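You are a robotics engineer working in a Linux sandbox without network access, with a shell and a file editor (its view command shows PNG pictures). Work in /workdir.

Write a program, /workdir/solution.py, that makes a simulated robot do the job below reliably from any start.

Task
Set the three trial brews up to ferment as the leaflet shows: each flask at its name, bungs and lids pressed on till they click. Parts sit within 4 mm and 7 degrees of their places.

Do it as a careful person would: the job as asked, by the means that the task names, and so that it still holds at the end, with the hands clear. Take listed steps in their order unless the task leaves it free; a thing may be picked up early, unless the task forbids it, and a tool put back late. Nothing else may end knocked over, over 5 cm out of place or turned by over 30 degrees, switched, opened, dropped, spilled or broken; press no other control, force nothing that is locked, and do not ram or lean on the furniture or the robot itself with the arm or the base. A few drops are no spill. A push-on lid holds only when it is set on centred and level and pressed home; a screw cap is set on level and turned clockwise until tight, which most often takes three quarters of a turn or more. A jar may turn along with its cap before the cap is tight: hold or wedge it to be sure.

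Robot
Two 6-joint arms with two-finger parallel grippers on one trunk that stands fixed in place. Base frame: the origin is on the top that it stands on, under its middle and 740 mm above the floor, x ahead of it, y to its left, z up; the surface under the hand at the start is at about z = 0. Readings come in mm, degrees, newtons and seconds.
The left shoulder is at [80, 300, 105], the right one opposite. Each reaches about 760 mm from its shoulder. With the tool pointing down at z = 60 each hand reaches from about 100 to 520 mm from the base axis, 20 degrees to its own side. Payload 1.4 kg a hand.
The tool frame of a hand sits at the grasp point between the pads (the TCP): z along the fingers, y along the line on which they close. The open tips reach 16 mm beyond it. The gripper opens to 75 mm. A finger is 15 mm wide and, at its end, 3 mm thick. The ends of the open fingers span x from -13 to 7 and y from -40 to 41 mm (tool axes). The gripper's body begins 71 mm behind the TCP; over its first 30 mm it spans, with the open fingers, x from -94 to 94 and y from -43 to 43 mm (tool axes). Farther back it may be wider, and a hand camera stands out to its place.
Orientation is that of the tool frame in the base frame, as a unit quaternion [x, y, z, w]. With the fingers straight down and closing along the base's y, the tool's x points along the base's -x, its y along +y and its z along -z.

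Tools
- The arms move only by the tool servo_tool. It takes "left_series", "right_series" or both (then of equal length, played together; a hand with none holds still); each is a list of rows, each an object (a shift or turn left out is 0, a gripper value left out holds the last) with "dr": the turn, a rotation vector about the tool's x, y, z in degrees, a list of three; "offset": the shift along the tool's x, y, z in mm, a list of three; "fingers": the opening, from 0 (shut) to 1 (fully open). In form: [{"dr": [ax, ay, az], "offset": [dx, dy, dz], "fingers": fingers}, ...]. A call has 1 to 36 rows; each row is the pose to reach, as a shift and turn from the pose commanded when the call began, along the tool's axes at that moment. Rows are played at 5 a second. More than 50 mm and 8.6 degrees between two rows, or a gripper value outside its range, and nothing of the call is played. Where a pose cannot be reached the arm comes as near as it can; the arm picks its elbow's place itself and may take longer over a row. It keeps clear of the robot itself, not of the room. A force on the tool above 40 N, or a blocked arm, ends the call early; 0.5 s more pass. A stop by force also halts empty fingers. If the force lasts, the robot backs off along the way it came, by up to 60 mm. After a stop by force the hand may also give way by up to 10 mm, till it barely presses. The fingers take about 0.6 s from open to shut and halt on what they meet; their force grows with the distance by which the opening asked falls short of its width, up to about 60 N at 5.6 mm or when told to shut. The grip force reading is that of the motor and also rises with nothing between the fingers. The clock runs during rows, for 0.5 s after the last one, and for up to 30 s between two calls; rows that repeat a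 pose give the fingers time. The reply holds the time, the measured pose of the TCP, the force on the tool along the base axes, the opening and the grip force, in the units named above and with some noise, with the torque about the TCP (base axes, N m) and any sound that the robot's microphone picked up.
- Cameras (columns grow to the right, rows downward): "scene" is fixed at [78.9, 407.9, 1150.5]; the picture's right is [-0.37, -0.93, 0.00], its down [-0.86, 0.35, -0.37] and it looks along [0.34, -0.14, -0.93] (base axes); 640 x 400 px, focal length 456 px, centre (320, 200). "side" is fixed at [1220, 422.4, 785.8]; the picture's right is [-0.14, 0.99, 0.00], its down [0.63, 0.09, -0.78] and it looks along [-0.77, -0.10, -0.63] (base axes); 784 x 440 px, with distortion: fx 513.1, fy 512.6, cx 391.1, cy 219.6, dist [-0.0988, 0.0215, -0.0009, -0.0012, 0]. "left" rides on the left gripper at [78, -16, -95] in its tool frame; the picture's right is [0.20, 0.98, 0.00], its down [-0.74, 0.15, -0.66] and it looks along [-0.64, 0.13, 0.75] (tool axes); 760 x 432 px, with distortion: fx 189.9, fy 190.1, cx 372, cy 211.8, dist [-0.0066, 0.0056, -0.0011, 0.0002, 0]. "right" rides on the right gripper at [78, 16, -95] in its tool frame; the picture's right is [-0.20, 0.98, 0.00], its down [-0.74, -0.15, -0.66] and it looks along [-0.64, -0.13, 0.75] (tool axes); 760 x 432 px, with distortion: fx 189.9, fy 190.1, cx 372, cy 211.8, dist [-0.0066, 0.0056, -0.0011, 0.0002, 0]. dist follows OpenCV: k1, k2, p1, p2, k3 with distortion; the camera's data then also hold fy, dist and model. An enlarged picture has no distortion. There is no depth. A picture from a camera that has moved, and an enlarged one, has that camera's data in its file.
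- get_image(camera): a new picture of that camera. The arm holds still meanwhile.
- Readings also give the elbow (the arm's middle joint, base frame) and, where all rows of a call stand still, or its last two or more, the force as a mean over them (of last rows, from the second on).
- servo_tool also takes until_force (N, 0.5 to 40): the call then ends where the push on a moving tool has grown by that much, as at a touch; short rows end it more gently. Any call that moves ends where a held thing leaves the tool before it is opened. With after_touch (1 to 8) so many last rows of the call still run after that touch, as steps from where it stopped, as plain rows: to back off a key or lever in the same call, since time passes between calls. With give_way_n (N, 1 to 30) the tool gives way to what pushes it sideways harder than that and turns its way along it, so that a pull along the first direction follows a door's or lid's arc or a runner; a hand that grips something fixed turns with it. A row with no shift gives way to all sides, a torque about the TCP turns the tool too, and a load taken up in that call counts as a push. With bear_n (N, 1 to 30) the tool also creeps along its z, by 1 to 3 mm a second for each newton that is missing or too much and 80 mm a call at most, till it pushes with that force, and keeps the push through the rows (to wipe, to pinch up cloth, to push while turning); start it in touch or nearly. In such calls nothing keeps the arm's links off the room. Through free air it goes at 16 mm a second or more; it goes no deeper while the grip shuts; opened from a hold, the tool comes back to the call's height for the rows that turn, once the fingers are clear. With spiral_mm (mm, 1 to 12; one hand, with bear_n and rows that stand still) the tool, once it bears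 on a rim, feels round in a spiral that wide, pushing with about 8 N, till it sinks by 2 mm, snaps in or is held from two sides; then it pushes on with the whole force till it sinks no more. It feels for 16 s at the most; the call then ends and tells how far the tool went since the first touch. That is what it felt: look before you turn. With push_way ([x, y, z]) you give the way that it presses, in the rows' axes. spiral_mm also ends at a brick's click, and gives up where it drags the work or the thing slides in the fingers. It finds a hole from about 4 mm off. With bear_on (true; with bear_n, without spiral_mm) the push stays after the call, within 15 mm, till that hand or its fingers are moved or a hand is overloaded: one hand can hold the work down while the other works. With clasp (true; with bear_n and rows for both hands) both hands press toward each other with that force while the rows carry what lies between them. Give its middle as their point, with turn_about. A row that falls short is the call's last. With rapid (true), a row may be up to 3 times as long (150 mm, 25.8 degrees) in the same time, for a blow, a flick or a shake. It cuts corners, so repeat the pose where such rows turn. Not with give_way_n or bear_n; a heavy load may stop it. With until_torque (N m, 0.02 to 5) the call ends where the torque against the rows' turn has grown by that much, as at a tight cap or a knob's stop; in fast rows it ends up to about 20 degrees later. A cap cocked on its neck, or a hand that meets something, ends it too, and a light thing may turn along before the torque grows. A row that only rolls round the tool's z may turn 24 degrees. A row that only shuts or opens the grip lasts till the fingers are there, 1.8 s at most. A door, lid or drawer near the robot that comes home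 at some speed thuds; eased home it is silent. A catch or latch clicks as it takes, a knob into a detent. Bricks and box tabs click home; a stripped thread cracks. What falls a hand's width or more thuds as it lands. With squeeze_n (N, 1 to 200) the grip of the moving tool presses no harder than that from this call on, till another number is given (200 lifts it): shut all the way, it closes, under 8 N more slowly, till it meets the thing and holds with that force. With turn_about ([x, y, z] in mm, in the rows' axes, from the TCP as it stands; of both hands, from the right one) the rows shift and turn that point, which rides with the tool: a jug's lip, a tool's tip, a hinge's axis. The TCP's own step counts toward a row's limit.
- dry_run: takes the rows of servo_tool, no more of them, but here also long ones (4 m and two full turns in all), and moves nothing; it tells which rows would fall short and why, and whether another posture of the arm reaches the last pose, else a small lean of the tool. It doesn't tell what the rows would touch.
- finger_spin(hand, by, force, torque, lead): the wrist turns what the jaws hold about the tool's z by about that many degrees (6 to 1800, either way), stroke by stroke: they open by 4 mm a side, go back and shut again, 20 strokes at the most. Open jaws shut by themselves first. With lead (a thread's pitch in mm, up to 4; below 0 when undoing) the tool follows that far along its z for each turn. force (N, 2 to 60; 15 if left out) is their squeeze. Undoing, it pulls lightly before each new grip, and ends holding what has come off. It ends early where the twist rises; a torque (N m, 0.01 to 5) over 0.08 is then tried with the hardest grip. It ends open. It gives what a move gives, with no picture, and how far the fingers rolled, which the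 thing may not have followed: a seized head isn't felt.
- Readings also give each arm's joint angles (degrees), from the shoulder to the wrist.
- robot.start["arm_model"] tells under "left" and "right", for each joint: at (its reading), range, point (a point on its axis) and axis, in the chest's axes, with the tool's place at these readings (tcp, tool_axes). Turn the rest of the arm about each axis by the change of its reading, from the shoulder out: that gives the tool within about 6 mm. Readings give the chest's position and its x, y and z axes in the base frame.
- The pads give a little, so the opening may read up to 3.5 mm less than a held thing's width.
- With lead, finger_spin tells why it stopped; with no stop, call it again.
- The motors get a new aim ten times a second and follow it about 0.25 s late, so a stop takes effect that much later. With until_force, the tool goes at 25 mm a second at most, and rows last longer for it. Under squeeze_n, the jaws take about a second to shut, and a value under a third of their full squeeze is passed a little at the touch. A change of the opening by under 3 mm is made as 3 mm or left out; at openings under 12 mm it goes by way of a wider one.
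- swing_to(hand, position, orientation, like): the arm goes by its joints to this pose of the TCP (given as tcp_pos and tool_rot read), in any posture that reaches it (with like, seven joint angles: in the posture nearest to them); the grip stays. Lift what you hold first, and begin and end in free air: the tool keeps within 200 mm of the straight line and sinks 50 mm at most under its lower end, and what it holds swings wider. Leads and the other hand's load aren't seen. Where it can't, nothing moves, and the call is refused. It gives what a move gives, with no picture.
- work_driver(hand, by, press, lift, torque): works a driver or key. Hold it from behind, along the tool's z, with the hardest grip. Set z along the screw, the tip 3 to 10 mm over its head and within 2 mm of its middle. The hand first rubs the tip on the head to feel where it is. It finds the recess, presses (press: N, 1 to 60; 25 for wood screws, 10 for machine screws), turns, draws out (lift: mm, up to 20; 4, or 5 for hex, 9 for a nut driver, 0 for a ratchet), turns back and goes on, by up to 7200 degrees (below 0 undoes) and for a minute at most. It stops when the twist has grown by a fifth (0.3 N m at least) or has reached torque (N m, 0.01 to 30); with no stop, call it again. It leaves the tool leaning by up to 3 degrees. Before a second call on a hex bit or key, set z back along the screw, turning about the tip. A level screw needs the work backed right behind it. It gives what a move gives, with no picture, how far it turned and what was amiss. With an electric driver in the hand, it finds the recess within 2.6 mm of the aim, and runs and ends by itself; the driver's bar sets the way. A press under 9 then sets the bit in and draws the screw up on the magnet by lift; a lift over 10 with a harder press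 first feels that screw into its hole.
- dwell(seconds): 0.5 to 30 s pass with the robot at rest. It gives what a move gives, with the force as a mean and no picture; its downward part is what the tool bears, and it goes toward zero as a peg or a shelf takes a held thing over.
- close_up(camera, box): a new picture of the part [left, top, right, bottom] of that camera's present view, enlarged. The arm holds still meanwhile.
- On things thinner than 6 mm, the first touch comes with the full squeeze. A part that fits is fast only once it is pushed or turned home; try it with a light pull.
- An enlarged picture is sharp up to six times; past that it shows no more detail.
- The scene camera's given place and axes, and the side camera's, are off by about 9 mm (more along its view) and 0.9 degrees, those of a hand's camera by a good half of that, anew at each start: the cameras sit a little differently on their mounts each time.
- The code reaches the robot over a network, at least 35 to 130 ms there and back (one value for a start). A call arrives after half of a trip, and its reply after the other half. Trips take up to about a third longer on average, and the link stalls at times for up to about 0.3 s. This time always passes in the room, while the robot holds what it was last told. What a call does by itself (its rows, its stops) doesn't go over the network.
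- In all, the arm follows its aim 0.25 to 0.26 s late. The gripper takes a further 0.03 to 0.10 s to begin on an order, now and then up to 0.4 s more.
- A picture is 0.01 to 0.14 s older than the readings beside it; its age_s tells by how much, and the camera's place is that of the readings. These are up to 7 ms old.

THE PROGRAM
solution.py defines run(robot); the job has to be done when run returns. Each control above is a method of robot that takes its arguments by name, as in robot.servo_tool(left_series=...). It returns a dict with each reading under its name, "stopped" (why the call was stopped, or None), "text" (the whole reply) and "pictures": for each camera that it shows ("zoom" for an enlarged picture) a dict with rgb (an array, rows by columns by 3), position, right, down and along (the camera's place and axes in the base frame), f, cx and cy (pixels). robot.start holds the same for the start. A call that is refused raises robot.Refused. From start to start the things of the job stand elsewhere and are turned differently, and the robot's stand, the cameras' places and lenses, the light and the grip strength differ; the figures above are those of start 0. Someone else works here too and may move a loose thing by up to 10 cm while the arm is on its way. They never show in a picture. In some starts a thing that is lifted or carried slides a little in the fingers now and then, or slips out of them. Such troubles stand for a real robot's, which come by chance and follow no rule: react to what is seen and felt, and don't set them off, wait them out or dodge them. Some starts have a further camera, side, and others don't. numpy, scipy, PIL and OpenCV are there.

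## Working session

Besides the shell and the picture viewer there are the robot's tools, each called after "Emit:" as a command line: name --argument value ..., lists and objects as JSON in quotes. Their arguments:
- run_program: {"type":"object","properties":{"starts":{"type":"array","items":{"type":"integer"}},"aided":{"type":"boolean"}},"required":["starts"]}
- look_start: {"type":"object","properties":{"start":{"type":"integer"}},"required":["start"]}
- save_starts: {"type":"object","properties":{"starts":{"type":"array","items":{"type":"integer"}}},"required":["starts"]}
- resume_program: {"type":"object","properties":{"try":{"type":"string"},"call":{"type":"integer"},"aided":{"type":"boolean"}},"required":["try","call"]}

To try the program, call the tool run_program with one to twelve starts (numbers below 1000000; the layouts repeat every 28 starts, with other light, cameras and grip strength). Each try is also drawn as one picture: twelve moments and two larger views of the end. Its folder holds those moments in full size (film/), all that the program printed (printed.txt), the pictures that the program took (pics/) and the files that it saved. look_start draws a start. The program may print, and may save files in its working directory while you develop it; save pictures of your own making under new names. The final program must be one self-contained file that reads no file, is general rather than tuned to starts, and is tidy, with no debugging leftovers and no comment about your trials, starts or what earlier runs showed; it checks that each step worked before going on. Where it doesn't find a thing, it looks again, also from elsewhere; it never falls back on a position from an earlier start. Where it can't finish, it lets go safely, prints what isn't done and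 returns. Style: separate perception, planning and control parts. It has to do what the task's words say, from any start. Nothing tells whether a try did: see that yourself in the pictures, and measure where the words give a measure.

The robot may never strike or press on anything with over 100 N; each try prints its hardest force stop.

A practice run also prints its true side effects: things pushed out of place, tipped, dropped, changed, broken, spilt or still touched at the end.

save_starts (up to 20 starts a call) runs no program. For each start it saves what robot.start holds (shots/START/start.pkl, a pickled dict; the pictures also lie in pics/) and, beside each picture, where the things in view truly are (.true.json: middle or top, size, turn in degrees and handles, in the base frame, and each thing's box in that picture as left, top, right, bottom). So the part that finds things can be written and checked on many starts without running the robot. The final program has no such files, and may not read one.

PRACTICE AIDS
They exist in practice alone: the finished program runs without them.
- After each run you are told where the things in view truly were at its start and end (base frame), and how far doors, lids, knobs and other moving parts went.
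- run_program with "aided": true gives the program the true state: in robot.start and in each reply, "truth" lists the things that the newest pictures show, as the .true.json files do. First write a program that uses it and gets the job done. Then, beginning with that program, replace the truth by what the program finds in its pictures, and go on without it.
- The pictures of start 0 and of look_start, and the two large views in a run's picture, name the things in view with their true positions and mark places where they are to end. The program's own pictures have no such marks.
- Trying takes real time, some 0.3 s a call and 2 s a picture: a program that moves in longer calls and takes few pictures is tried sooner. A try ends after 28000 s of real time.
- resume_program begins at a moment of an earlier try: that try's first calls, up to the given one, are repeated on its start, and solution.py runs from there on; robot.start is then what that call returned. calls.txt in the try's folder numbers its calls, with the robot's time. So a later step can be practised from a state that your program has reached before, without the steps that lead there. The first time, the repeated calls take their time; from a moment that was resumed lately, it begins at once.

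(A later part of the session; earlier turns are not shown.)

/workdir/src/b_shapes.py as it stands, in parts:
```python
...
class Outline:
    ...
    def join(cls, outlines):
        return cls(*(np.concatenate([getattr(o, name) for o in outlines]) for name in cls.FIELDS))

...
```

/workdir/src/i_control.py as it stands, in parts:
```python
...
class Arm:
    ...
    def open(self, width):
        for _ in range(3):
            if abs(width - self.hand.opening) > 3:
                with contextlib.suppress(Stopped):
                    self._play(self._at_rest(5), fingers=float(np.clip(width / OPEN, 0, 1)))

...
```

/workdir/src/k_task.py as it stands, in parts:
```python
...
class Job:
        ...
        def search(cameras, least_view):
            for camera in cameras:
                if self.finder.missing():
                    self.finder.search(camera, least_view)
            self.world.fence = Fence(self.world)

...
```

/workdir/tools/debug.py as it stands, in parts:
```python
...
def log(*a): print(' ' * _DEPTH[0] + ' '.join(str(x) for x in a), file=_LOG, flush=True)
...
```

View /tmp/m.png

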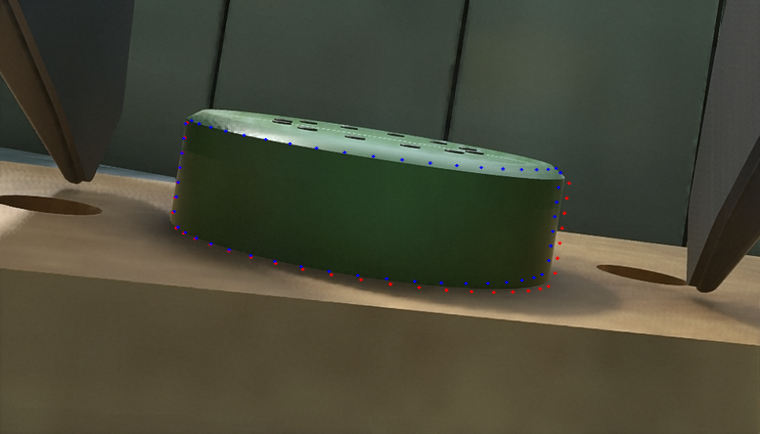

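```bash
cd /workdir; cat > tools/t73.py <<'EOF'
import re,sys,glob,collections
import numpy as np
D=collections.defaultdict(list)
for f in sorted(sum([glob.glob(f'/workdir/runs/{r}_start*/log.txt') for r in sys.argv[1:]],[])):
    L=open(f).read().split('\n')
    for i,l in enumerate(L):
        m=re.search(r'_let_go . on (\w+) h(-?\d+)/p(-?\d+)',l)
        if not m: continue
        p=next(x for x in L[i:0:-1] if ' off ' in x)
        k=re.search(r'(\w+)( NO)? \S+ off \[([^\]]*)\]',p)
        D[k[1],m[1]].append((f.split('/')[-2][-2:],int(m[3]),*[float(v) for v in k[3].split()]))
for k,v in D.items():
    a=np.array([x[2:] for x in v]); print(k,len(v),'median',np.median(a,0).round(1),'sd',a.std(0).round(1))
    if k[0] in('tube','lid','cup') and k[1] in ('bung','cup'): print('   ',' '.join(f'{x[0]}p{x[1]}:{x[2]:.1f}' for x in v))
EOF
python3 tools/t73.py 058 05[0-7]; awk '/place tube/{b=1} b' runs/058_start36/log.txt | grep -v "round\| miss " | cut -c1-135 | sed -n '12,50p'
```

```text
('water', 'stand') 21 median [-1.5 -1.3  0.2] sd [1.  0.5 0.3]
('ginger', 'bench') 2 median [-2.7  0.1  0.4] sd [0.1 1.2 0. ]
('ginger', 'stand') 19 median [-0.5  1.   0.3] sd [1.3 1.  0.5]
('plum', 'stand') 16 median [-1.1 -0.3  0.2] sd [1.6 1.2 0.6]
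('cider', 'stand') 16 median [-0.6 -0.2  0. ] sd [1.5 1.  0.3]
('bung', 'ginger') 13 median [ 0.  -0.2  0.4] sd [0.5 0.4 0.6]
('bung', 'plum') 13 median [0.  0.  0.5] sd [0.4 0.2 0.4]
('bung', 'cider') 15 median [0.2 0.  0.5] sd [1.1 0.7 0.6]
('cup', 'bung') 24 median [-0.2  0.   0.2] sd [0.3 0.3 0.3]
    12p45:-0.5 12p45:-0.2 14p35:-1.0 14p45:-0.1 t3p35:-0.1 t3p40:0.1 t5p35:-0.8 t5p50:-1.0 29p39:-0.4 29p45:0.1 30p35:-0.2 30p40:-0.5 31p35:-0.7 31p50:-0.7 36p34:-0.8 36p45:0.2 38p35:-0.2 38p50:-0.4 39p34:-0.0 39p35:-0.1 43p45:-0.1 43p50:-0.3 44p34:-0.5 44p45:-0.1
('float', 'cup') 23 median [ 0.   0.3 36.9] sd [0.8 1.1 0.9]
('lid', 'cup') 20 median [1.4 0.3 0. ] sd [1.4 0.2 0.6]
    12p35:1.6 12p46:0.6 14p34:3.0 14p45:1.9 t5p34:0.8 t5p35:-3.7 29p45:-0.6 29p39:0.7 30p34:2.4 30p39:1.4 31p34:2.2 31p40:0.9 36p34:1.1 36p44:1.7 38p39:0.8 39p39:1.0 39p39:1.4 43p34:2.5 43p45:1.5 44p35:1.9
('tube', 'bung') 11 median [ 2.   0.1 -1.2] sd [1.  0.6 0.7]
    12p24:3.1 14p30:1.3 t5p22:2.6 29p61:2.8 29p20:0.7 30p40:3.4 31p30:1.2 36p41:2.0 39p1:0.4 43p46:3.0 43p10:1.1
('float', 'bench') 1 median [-0.5 -0.2  0.1] sd [0. 0. 0.]
('plum', 'bench') 1 median [-3.  -0.4  0.1] sd [0. 0. 0.]
('float', 'holder') 1 median [ 2.  -2.  -0.4] sd [0. 0. 0.]
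('tube', 'holder') 1 median [ 4.5 -1.  -0.5] sd [0. 0. 0.]
('lid', 'holder') 1 median [-1.6  0.6  0.1] sd [0. 0. 0.]
('lid', 'bench') 7 median [0.5 1.3 1.2] sd [1.2 0.9 0.8]
  [687] left holder 90/91 at [357.7 -57.6   0.1] tilt 0.3
  [688] left tube 51/53 at [133.   67.7  75.6] tilt 0.4 w 8.0
  [690] left holder 95/95 at [357.5 -57.3   0.1] tilt 0.3
  [691] left tube 52/52 at [133.   67.7  75.4] tilt 0.7 w 8.0
  [693] left tube 52/53 at [133.   67.6  75.3] tilt 0.5 w 8.0
  [695] left tube 52/52 at [133.   67.6  75.2] tilt 0.4 w 8.0
 [695 t808] put L on bung
  leaving 0.58 h36/p46
  [701] scene bung 95/97, tube NO -/- off [-0.2  0.1 84.5] [-0.6  0.8 85. ] tilt [ 0.3 -0.2] w 8.0
  [702] side bung 80/80, water 84/84, tube 67/69 off [-2.   2.8 83.7] [-0.8  2.1 82.6] tilt [-0.7 -0.4] w 8.0
  [703] left bung 77/75, tube 53/53 off [-3.1  0.8 85.7] [-2.9  0.9 85.6] tilt [-0.1 -0.3] w 8.0
  [704] side water 83/83 at [157.2   4.4   7.8] tilt 0.5
  [706] left bung 75/75, tube 51/52 off [-0.2  0.2 78.1] [-0.7 -0.4 78.6] tilt [0.4 0.3] w 8.0
  [707] side water 83/83 at [157.2   4.5   7.8] tilt 0.4
  [707 t818] _lower L on bung h36/p46
   [709] left bung 74/81, tube 53/54 off [-0.6  1.4 65.1] [-1.2  2.2 65.7] tilt [ 0.4 -0.3] w 8.0
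   [711] left bung 78/79, tube 53/52 off [-2.5  1.7 54.9] [-2.8  3.1 55.2] tilt [ 0.2 -0.6] w 8.0
   [713] left bung 73/75, tube 52/51 off [-1.3  1.1 43. ] [-1.9  2.6 43.6] tilt [ 0.3 -0.5] w 8.0
   [715] left bung 85/85, tube 46/47 off [-1.9  2.8 32.3] [-2.4  3.8 32.7] tilt [ 0.3 -0.4] w 8.0
   [717] left bung 87/86, tube 47/47 off [-0.7  1.6 22.2] [-1.2  2.5 22.7] tilt [ 0.3 -0.4] w 8.0
   [719] left bung 87/85, water 90/91, tube 47/45 off [ 0.9  1.3 19.2] [ 2.1 -0.1 18.1] tilt [-0.7  0.8] w 8.0
  [721] left bung 75/75, tube 53/53 off [ 0.1  0.3 82.6] [-1.6  1.5 84.2] tilt [ 1.  -0.2] w 8.0
  [722] side water 82/84 at [157.2   4.5   7.8] tilt 0.4
  [724] left bung 72/70, tube 53/53 off [-1.5  0.6 77.7] [-1.8  0.4 77.9] tilt [0.2 0.1] w 8.0
  [725] side water 82/84 at [157.1   4.6   7.8] tilt 0.4
  [727] left bung 72/72, tube 54/53 off [ 0.   0.7 71.8] [ 0.1  0.6 71.8] tilt [-0.  0.] w 8.0
  [728] side water 82/83 at [157.1   4.6   7.8] tilt 0.4
  [728 t840] _lower L on bung h36/p46
   [730] left bung 78/79, tube 53/53 off [-0.6  1.9 58.2] [-0.8  2.8 58.4] tilt [ 0.1 -0.5] w 8.0
   [732] left bung 75/81, tube 51/51 off [-0.2  1.4 47.4] [-0.6  2.1 47.7] tilt [ 0.2 -0.4] w 8.0
   [734] left bung 85/85, tube 50/49 off [ 0.1  2.4 34.2] [-0.1  3.1 34.4] tilt [ 0.1 -0.3] w 8.0
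   [736] left bung 86/86, tube 44/45 off [ 0.5  1.7 22.4] [ 0.5  2.5 22.4] tilt [ 0.  -0.3] w 8.0
   [738] left bung 88/89, water 89/90, tube 47/48 off [ 2.6  2.2 18.3] [ 3.5 -0.2 17.5] tilt [-0.5  1. ] w 8.0
  [740] left bung 81/81, tube 53/53 off [-0.1  1.6 84.1] [-0.3  2.2 84.3] tilt [ 0.2 -0.3] w 8.0
  [741] side water 82/83 at [157.1   4.6   7.8] tilt 0.4
  [743] left bung 72/73, tube 55/55 off [-2.  -0.4 77.5] [-2.  -0.7 77.5] tilt [-0.   0.1] w 8.0
  [744] side water 83/84 at [157.1   4.6   7.8] tilt 0.4
  [744 t857] _lower L on bung h36/p46
   [746] left bung 79/79, tube 54/52 off [-1.8  2.2 67. ] [-1.9  2.8 67.1] tilt [ 0.  -0.2] w 8.0
```

```bash
cd /workdir && wc src/* && cat tools/build.sh && cat src/a_base.py && cat src/i_control.py
```

```text
   226   1140   8761 src/a_base.py
   395   2499  19832 src/b_shapes.py
   197   1272  10725 src/c_edges.py
   225   1066   9653 src/d_world.py
   237   1356  12930 src/e_eyes.py
   264   1757  15665 src/f_find.py
   216   1293  11921 src/g_plan.py
   312   1930  15562 src/h_grips.py
   178   1007   9837 src/i_control.py
   338   1678  16042 src/j_handle.py
   206    854   9121 src/k_task.py
  2794  15852 140049 total
#!/bin/bash
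# build.sh final | build.sh STOP [RESUME [extra.py]]
cd /workdir
cat src/[a-y]_*.py > solution.py
if [ "$1" != final ]; then
  printf '\nSTOP=%s; RESUME="%s"; EXTRA=None\n' "${1:-None}" "$2" >> solution.py
  cat tools/debug.py $3 >> solution.py
fi
python3 -m py_compile solution.py
"""Sets up the three trial brews as the leaflet shows.

Parts of this file:
  MODEL       frames, the arm's kinematics and the shapes of the things
  PERCEPTION  finding things in pictures, and a filter that calibrates arm and cameras from them
  PLANNING    grips and collision-free ways
  CONTROL     moving the soft arm exactly, and pressing with it
  TASK        the leaflet's steps, each checked before the next

Lengths are in mm and angles in radians, unless a name says otherwise.
"""
import contextlib
import copy
import itertools
import re

import cv2
import numpy as np
from scipy.ndimage import gaussian_filter1d
from scipy.sparse.csgraph import dijkstra
from scipy.spatial import ConvexHull, KDTree
from scipy.spatial.transform import Rotation

DEG = np.pi / 180
UP = np.array([0.0, 0.0, 1.0])


class Failure(Exception):
    """A step that can't be done as things stand."""


class Link:
    """The robot, with its refusals turned into failures and a count of the clicks that it heard."""

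    def __init__(self, robot):
        self.robot, self.start, self.clicks = robot, robot.start, 0

    def call(self, control, **arguments):
        try:
            reply = getattr(self.robot, control)(**arguments)
        except self.robot.Refused as refusal:
            raise Failure(f"{control} was refused: {refusal}") from None
        self.clicks += bool(re.search("heard:.*(snap|click)", reply["text"]))
        return reply


# ======================================================================================
# MODEL: frames
# ======================================================================================

def unit(v):
    return v / np.maximum(np.linalg.norm(v, axis=-1, keepdims=True), 1e-9)


def wrap(angle):
    return (angle + np.pi) % (2 * np.pi) - np.pi


def turn(axis, angle):
    """Rotation matrices about x, y or z (axis 0, 1, 2), for any shape of angle."""
    c, s = np.cos(angle), np.sin(angle)
    i, j = (axis + 1) % 3, (axis + 2) % 3
    out = np.zeros(np.shape(angle) + (3, 3))
    out[..., axis, axis] = 1
    out[..., i, i] = out[..., j, j] = c
    out[..., j, i] = s
    out[..., i, j] = -s
    return out


def frame(position=(0, 0, 0), rotation=np.eye(3)):
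    out = np.zeros(np.broadcast_shapes(np.shape(position)[:-1], rotation.shape[:-2]) + (4, 4))
    out[..., :3, :3], out[..., :3, 3], out[..., 3, 3] = rotation, position, 1
    return out


def upright(position, yaw=0.0):
    return frame(position, turn(2, yaw))


def inverse(pose):
    return frame(-pose[:3, :3].T @ pose[:3, 3], pose[:3, :3].T)


def apply(pose, points):
    return np.asarray(points, float) @ pose[:3, :3].T + pose[:3, 3]


def shifted(pose, shift):
    return frame(pose[..., :3, 3] + shift, pose[..., :3, :3])


def twist_to_frame(twist):
    return frame(twist[:3], cv2.Rodrigues(np.array(twist[3:], float))[0])


def frame_to_twist(pose):
    return np.r_[pose[:3, 3], Rotation.from_matrix(pose[:3, :3]).as_rotvec()]


def yaw_of(pose):
    return np.arctan2(pose[1, 0], pose[0, 0])


def tilt_of(pose):
    return np.arccos(np.clip(pose[2, 2], -1, 1))


def cross_matrix(v):
    return np.array([[0, -v[2], v[1]], [v[2], 0, -v[0]], [-v[1], v[0], 0]])


def adjoint(pose):
    """Carries a small twist from the axes of pose into those of its parent."""
    out = np.zeros((6, 6))
    out[:3, :3] = out[3:, 3:] = pose[:3, :3]
    out[:3, 3:] = cross_matrix(pose[:3, 3]) @ pose[:3, :3]
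    return out


# ======================================================================================
# MODEL: the arm
# ======================================================================================

TOOL_DOWN = np.diag([-1.0, 1.0, -1.0])


def tool_rotation(heading, pitch, bank=0.0):
    """A tool that leans from straight down by pitch towards heading, its closing line off level by bank."""
    return turn(2, heading) @ turn(0, bank) @ turn(1, -np.asarray(pitch)) @ TOOL_DOWN


def tool_angles(tool):
    """Heading, pitch and bank, for any batch of tool poses."""
    return (np.arctan2(-tool[..., 0, 1], tool[..., 1, 1]), np.arctan2(-tool[..., 2, 0], -tool[..., 2, 2]),
            np.arcsin(np.clip(tool[..., 2, 1], -1, 1)))


class Kinematics:
    """One arm. Joints are counted from the posture with the upper arm up and the tool down."""

    AXES = (2, 1, 1, 1, 0, 2)
    LINKS = np.array([[20, 0, 105], [0, 0, 264], [245, 0, 60], [0, 0, -74], [0, 0, 0], [-44, 0, -166.3]])
    MASSES = ((1, (0, 0, 132), 1.47), (2, (122, 0, 54), 0.98), (3, (0, 0, -50), 0.47),
              (4, (0, 0, -10), 0.4), (5, (0, 0, -70), 0.7))
    STIFFNESS = np.array([80.0, 80, 80, 10, 10, 10])                 # N m per radian
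    # How far a moving joint stops short: without load, and for each N m of its motor.
    FRICTION = np.array([[0.25, 0.12, 0.1, 0.1, 0.32, 0.4], [0.05, 0.067, 0.065, 0.28, 0.28, 0.28]]) * DEG

    def __init__(self, side):
        self.side = side
        self.sign = 1 if side == "left" else -1
        self.base = np.array([60.0, 300 * self.sign, 0])
        self.low = np.array([-160.5 - 12.5 * self.sign, -88, -88, -178, -88, -118]) * DEG
        self.high = np.array([160.5 - 12.5 * self.sign, 118, 85, -2, 88, 118]) * DEG

    def from_reading(self, angles):
        a, s = angles, self.sign
        return np.array([-s * a[0], a[1], a[3] - 90, a[4] - 90, s * (a[5] - 90), s * a[6]]) * DEG

    def to_reading(self, q):
        q, s = np.degrees(q).tolist(), self.sign
        return [-s * q[0], q[1], 0.0, q[2] + 90, q[3] + 90, s * q[4] + 90, s * q[5]]

    def links(self, q):
        """Origins and rotations of the six links, and the TCP, for any batch of postures."""
        q = np.asarray(q, float)
        origin, rotation = np.broadcast_to(self.base, q.shape[:-1] + (3,)), np.eye(3)
        origins, rotations = [], []
        for j, axis in enumerate(self.AXES):
            rotation = rotation @ turn(axis, q[..., j])
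            origins.append(origin)
            rotations.append(rotation)
            origin = origin + rotation @ self.LINKS[j]
        return np.stack(origins, -2), np.stack(rotations, -3), origin

    def forward(self, q):
        _, rotations, tcp = self.links(q)
        return frame(tcp, rotations[..., 5, :, :] @ TOOL_DOWN)

    def jacobian(self, q):
        """The TCP's shift and turn in base axes for each joint."""
        origins, rotations, tcp = self.links(q)
        axes = rotations[np.arange(6), :, self.AXES]
        return np.vstack([np.cross(axes, tcp - origins).T, axes.T])

    def lag_for(self, q, force):
        """How far the motors must aim ahead for the TCP to exert a force."""
        return 1e-3 * self.jacobian(q)[:3].T @ force / self.STIFFNESS

    def friction(self, q, lag):
        return self.FRICTION[0] + self.FRICTION[1] * np.abs(self.STIFFNESS * lag - self.gravity_torque(q))

    def gravity_torque(self, q):
        origins, rotations, _ = self.links(q)
        axes = rotations[np.arange(6), :, self.AXES]
        torque = np.zeros(6)
        for link, centre, mass in self.MASSES:
            arms = origins[link] + rotations[link] @ centre - origins[:link + 1]
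            torque[:link + 1] -= 9.81e-3 * mass * (axes[:link + 1] * np.cross(arms, UP)).sum(1)
        return torque

    def inverse(self, pose):
        """Elbow-up postures for any batch of poses; NaN where the pose is too far."""
        flange = pose[..., :3, :3] @ TOOL_DOWN
        wrist = pose[..., :3, 3] - flange @ self.LINKS[5] - self.base
        bearing = np.arctan2(wrist[..., 1], wrist[..., 0])
        rest = turn(2, -bearing) @ flange
        pitch = np.arctan2(rest[..., 0, 2], rest[..., 2, 2])
        swing = np.arcsin(np.clip(-rest[..., 1, 2], -1, 1))
        roll = np.arctan2(rest[..., 1, 0], rest[..., 1, 1])
        upper, fore, drop = self.LINKS[1, 2], np.linalg.norm(self.LINKS[2]), -self.LINKS[3, 2]
        out = np.hypot(wrist[..., 0], wrist[..., 1]) - self.LINKS[0, 0] + drop * np.sin(pitch)
        height = wrist[..., 2] - self.LINKS[0, 2] + drop * np.cos(pitch)
        cosine = (out ** 2 + height ** 2 - upper ** 2 - fore ** 2) / (2 * upper * fore)
        bend = np.arccos(np.where(np.abs(cosine) <= 1, cosine, np.nan))
        shoulder = np.arctan2(out, height) - np.arctan2(fore * np.sin(bend), upper + fore * np.cos(bend))
        elbow = bend - np.arctan2(self.LINKS[2, 0], self.LINKS[2, 2])
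        return np.stack([bearing, shoulder, elbow, pitch - shoulder - elbow, swing, roll], -1)

    def room(self, q):
        """How far the nearest joint is from its limit, or the arm from full stretch; below 0 if beyond."""
        slack = (q[..., 2] + np.arctan2(self.LINKS[2, 0], self.LINKS[2, 2]) - 10 * DEG) / 2.5
        return np.nan_to_num(np.minimum(np.minimum(q - self.low, self.high - q).min(-1), slack), nan=-1.0)


# ======================================================================================
# CONTROL: moving a soft arm exactly
# ======================================================================================

class Stopped(Failure):
    """The robot ended a move early."""


class Arm:
    """Drives one arm. Goals are true poses; the commands lead them by what friction and load take away."""

    ROW_SHIFT, ROW_TURN, ROWS = 50.0, 8.6 * DEG, 36
    MOST_LEAD = 9.5 * DEG          # a large joint that trails its command by more counts as blocked
    READING_WEIGHTS = 1 / np.array([0.1, 0.1, 0.1, 0.001, 0.001, 0.001]) ** 2

    def __init__(self, link, world, side):
        self.link, self.world, self.side = link, world, side
        self.hand = world.hands[side]
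        self.kinematics = self.hand.kinematics
        self.push = np.zeros(3)          # the force that the tool is to exert
        self.bias = np.zeros(6)          # what the last approaches fell short by
        self.in_step = False             # whether the commanded pose is known exactly
        self._read(link.start)
        self.hand.command, self.hand.home = self.hand.read, self.hand.pose[:3, 3]

    def _read(self, reply):
        """The joint angles are coarse; the tool's pose sharpens them."""
        posture = self.kinematics.from_reading(reply[self.side + "_joint angles"])
        tool, jacobian = self.kinematics.forward(posture), self.kinematics.jacobian(posture)
        turned = Rotation.from_quat(reply[self.side + "_tool_rot"]) * Rotation.from_matrix(tool[:3, :3].T)
        miss = np.r_[reply[self.side + "_tcp_pos"] - tool[:3, 3], turned.as_rotvec()]
        weighted = jacobian.T * self.READING_WEIGHTS
        step = np.linalg.solve(weighted @ jacobian + np.eye(6) / (0.04 * DEG) ** 2, weighted @ miss)
        self.world.set_posture(self.hand, posture + step)
        self.hand.opening, self.grip_force = reply[self.side + "_width"], reply[self.side + "_finger_force"]

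    def synchronise(self):
        """Makes the robot's commanded pose, from which rows are counted, a known one. Needs free air."""
        if self.in_step:
            return
        posture = self._commands([self.hand.posture], [np.zeros(6)])[0]
        tool = self.kinematics.forward(posture)
        self._read(self.link.call("swing_to", hand=self.side, position=tool[:3, 3].tolist(),
                                  orientation=Rotation.from_matrix(tool[:3, :3]).as_quat().tolist(),
                                  like=self.kinematics.to_reading(posture)))
        self.hand.command, self.in_step = posture, True

    def _commands(self, postures, ways):
        """What to command to have true postures, with the joints moving the given ways (-1 to 1)."""
        commands = []
        for posture, way in zip(postures, ways):
            lag = self.kinematics.lag_for(posture, self.push)
            lag += way * self.kinematics.friction(posture, lag) + self.bias
            commands.append(posture - self.hand.departure(posture - self.hand.errors[0], lag) + lag)
        return np.clip(commands, self.kinematics.low + 0.3 * DEG, self.kinematics.high - 0.3 * DEG)

    def _row_lengths(self, postures):
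        """The steps between postures, as shares of the longest row."""
        tools = self.kinematics.forward(postures)
        shifts = np.linalg.norm(np.diff(tools[:, :3, 3], axis=0), axis=1)
        turns = Rotation.from_matrix(tools[:-1, :3, :3].transpose(0, 2, 1) @ tools[1:, :3, :3]).magnitude()
        return np.maximum(shifts / self.ROW_SHIFT, turns / self.ROW_TURN)

    def _play(self, commands, fingers=None, **options):
        path = np.vstack([self.hand.command, commands])
        path = np.concatenate([np.linspace(a, b, int(length / 0.9) + 2)[1:]
                               for (a, b), length in zip(itertools.pairwise(path), self._row_lengths(path))])
        for batch in np.array_split(path, 1 + (len(path) - 1) // self.ROWS):
            twists = [frame_to_twist(inverse(self.kinematics.forward(self.hand.command)) @ tool)
                      for tool in self.kinematics.forward(batch)]
            rows = [{"offset": twist[:3].tolist(), "dr": np.degrees(twist[3:]).tolist()} for twist in twists]
            if fingers is not None:
                rows = [{**row, "fingers": fingers} for row in rows]
            reply = self.link.call("servo_tool", **{self.side + "_series": rows}, **options)
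            self.hand.command = batch[-1]
            self._read(reply)
            if reply["stopped"]:
                self.hand.command, self.bias, self.in_step = self.hand.read, np.zeros(6), False
                raise Stopped(reply["stopped"])
            short = re.search(r"out of reach\D*(\d+)(.*)", reply["text"])
            if short:
                self.hand.command, self.bias, self.in_step = batch[int(short[1]) - 1], np.zeros(6), False
                self.world.berth += 4 * ("meet" in short[2])
                raise Stopped(short[0])

    def _move(self, postures, ways):
        """An arm that ends a call far from its command counts as blocked, so under a load the lead that
        overcame friction is taken back at the end."""
        if self.push[2] > 0:
            postures, ways = [*postures, postures[-1], postures[-1]], [*ways, ways[-1], 0]
        self._play(self._commands(postures, ways))

    def _postures(self, poses):
        postures = self.hand.posture_for(poses)
        if np.any(self.hand.room(postures) < -2 * DEG):
            raise Failure("the arm can't reach there")
        return postures

    def follow_postures(self, postures, pace):
        """Goes from where the arm is through true postures, easing in and out. pace: share of the longest row."""
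        postures = np.vstack([self.hand.posture, postures])
        along = np.r_[0, np.cumsum(self._row_lengths(postures) + 1e-9)]
        count = int(along[-1] / pace) + 5
        if self.push[2] > 0:
            count = min(count, max(self.ROWS - 6, int(along[-1] / 0.8)))
        steps = np.minimum(np.minimum(np.arange(count) + 1, count - 0.5 - np.arange(count)), 4)
        marks = np.cumsum(steps) * along[-1] / steps.sum()
        rows, before = (np.array([np.interp(at, along, joint) for joint in postures.T]).T for at in (marks, marks - 0.2))
        self._move(rows, np.tanh((rows - before) / (0.15 * DEG)))

    def follow(self, poses, pace):
        self.bias = np.zeros(6)
        self.follow_postures(self._postures(poses), pace)

    def glide(self, goal, pace=0.15):
        """Goes straight to a pose."""
        start = self.hand.pose
        twist = frame_to_twist(inverse(start) @ goal)
        shares = np.linspace(0, 1, int(np.linalg.norm(twist[:3]) / 8) + 2)[1:]
        self.follow_postures(self._postures(np.array([start @ twist_to_frame(s * twist) for s in shares])), pace)

    def back_off(self, shift, pace):
        """Goes straight by a shift, leaning the tool no more than the joints need."""
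        start, postures = self.hand.pose, []
        leaned = frame(start[:3, 3], start[:3, :3] @ turn(1, np.array(sorted(range(-60, 61), key=abs)) * DEG))
        room = self.hand.room(self.hand.posture)
        for distance in np.linspace(0, np.linalg.norm(shift), 30)[1:]:
            choices = self.hand.posture_for(shifted(leaned, distance * unit(shift)))
            postures += list(choices[self.hand.room(choices) > min(room + 0.03 * DEG * distance, 2 * DEG)][:1])
        if not postures:
            raise Failure("the arm can't back off")
        self.follow_postures(postures, pace)

    def come_in(self, goal, start):
        """Backs off and brings every joint up to its goal from one side, so that friction acts as foreseen."""
        end, begin = self._postures(np.array([goal, start]))
        way = np.where(np.abs(end - begin) > 0.2 * DEG, np.sign(end - begin), 1)
        run = way * np.maximum(np.abs(end - begin), 0.7 * DEG)
        postures = end - run * np.array([1, 1, 0.75, 0.5, 0.3, 0.15, 0.05, 0])[:, None]
        self._move(postures, [np.sign(postures[0] - self.hand.posture)] * 2 + [way] * 6)
        self.bias += 0.6 * np.clip(end - self.hand.posture, -1.5 * DEG, 1.5 * DEG)

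    def bear(self, push, goal=None, rows=3):
        """Changes the force that the tool exerts, while it stays where it is or at a goal.

        The force grows over several calls, lest the robot take the arm for blocked.
        """
        posture = self.hand.posture if goal is None else self._postures(goal)
        self.push = push / max(np.abs(self.kinematics.lag_for(posture, push)[:3]).max() / self.MOST_LEAD, 1)
        command = self._commands([posture], [np.zeros(6)])[0]
        self.world.shake(self.hand)
        lead_before, lead = self._row_lengths(np.array([self.hand.command, self.hand.read, command]))
        with contextlib.suppress(Stopped):
            for aim in np.linspace(self.hand.command, command, max(int((lead - lead_before) / 0.95), 0) + 2)[1:-1]:
                self._ramp(aim, rows)
        self._ramp(command, rows)

    def _ramp(self, command, rows):
        self._play(np.vstack([np.linspace(self.hand.command, command, rows + 1)[1:], command]))

    def _at_rest(self, rows):
        """Rows that keep the arm where it is, even when the gripper shakes its friction loose."""
        self.bias = np.zeros(6)
        return self._commands([self.hand.posture] * rows, np.zeros((rows, 6)))

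    def open(self, width):
        for _ in range(3):
            if abs(width - self.hand.opening) > 3:
                with contextlib.suppress(Stopped):
                    self._play(self._at_rest(5), fingers=float(np.clip(width / OPEN, 0, 1)))

    def shut(self, squeeze):
        for _ in range(3):
            self._play(self._at_rest(10), fingers=0.0, squeeze_n=squeeze)
            if self.grip_force > 0.5 * squeeze:
                return
```

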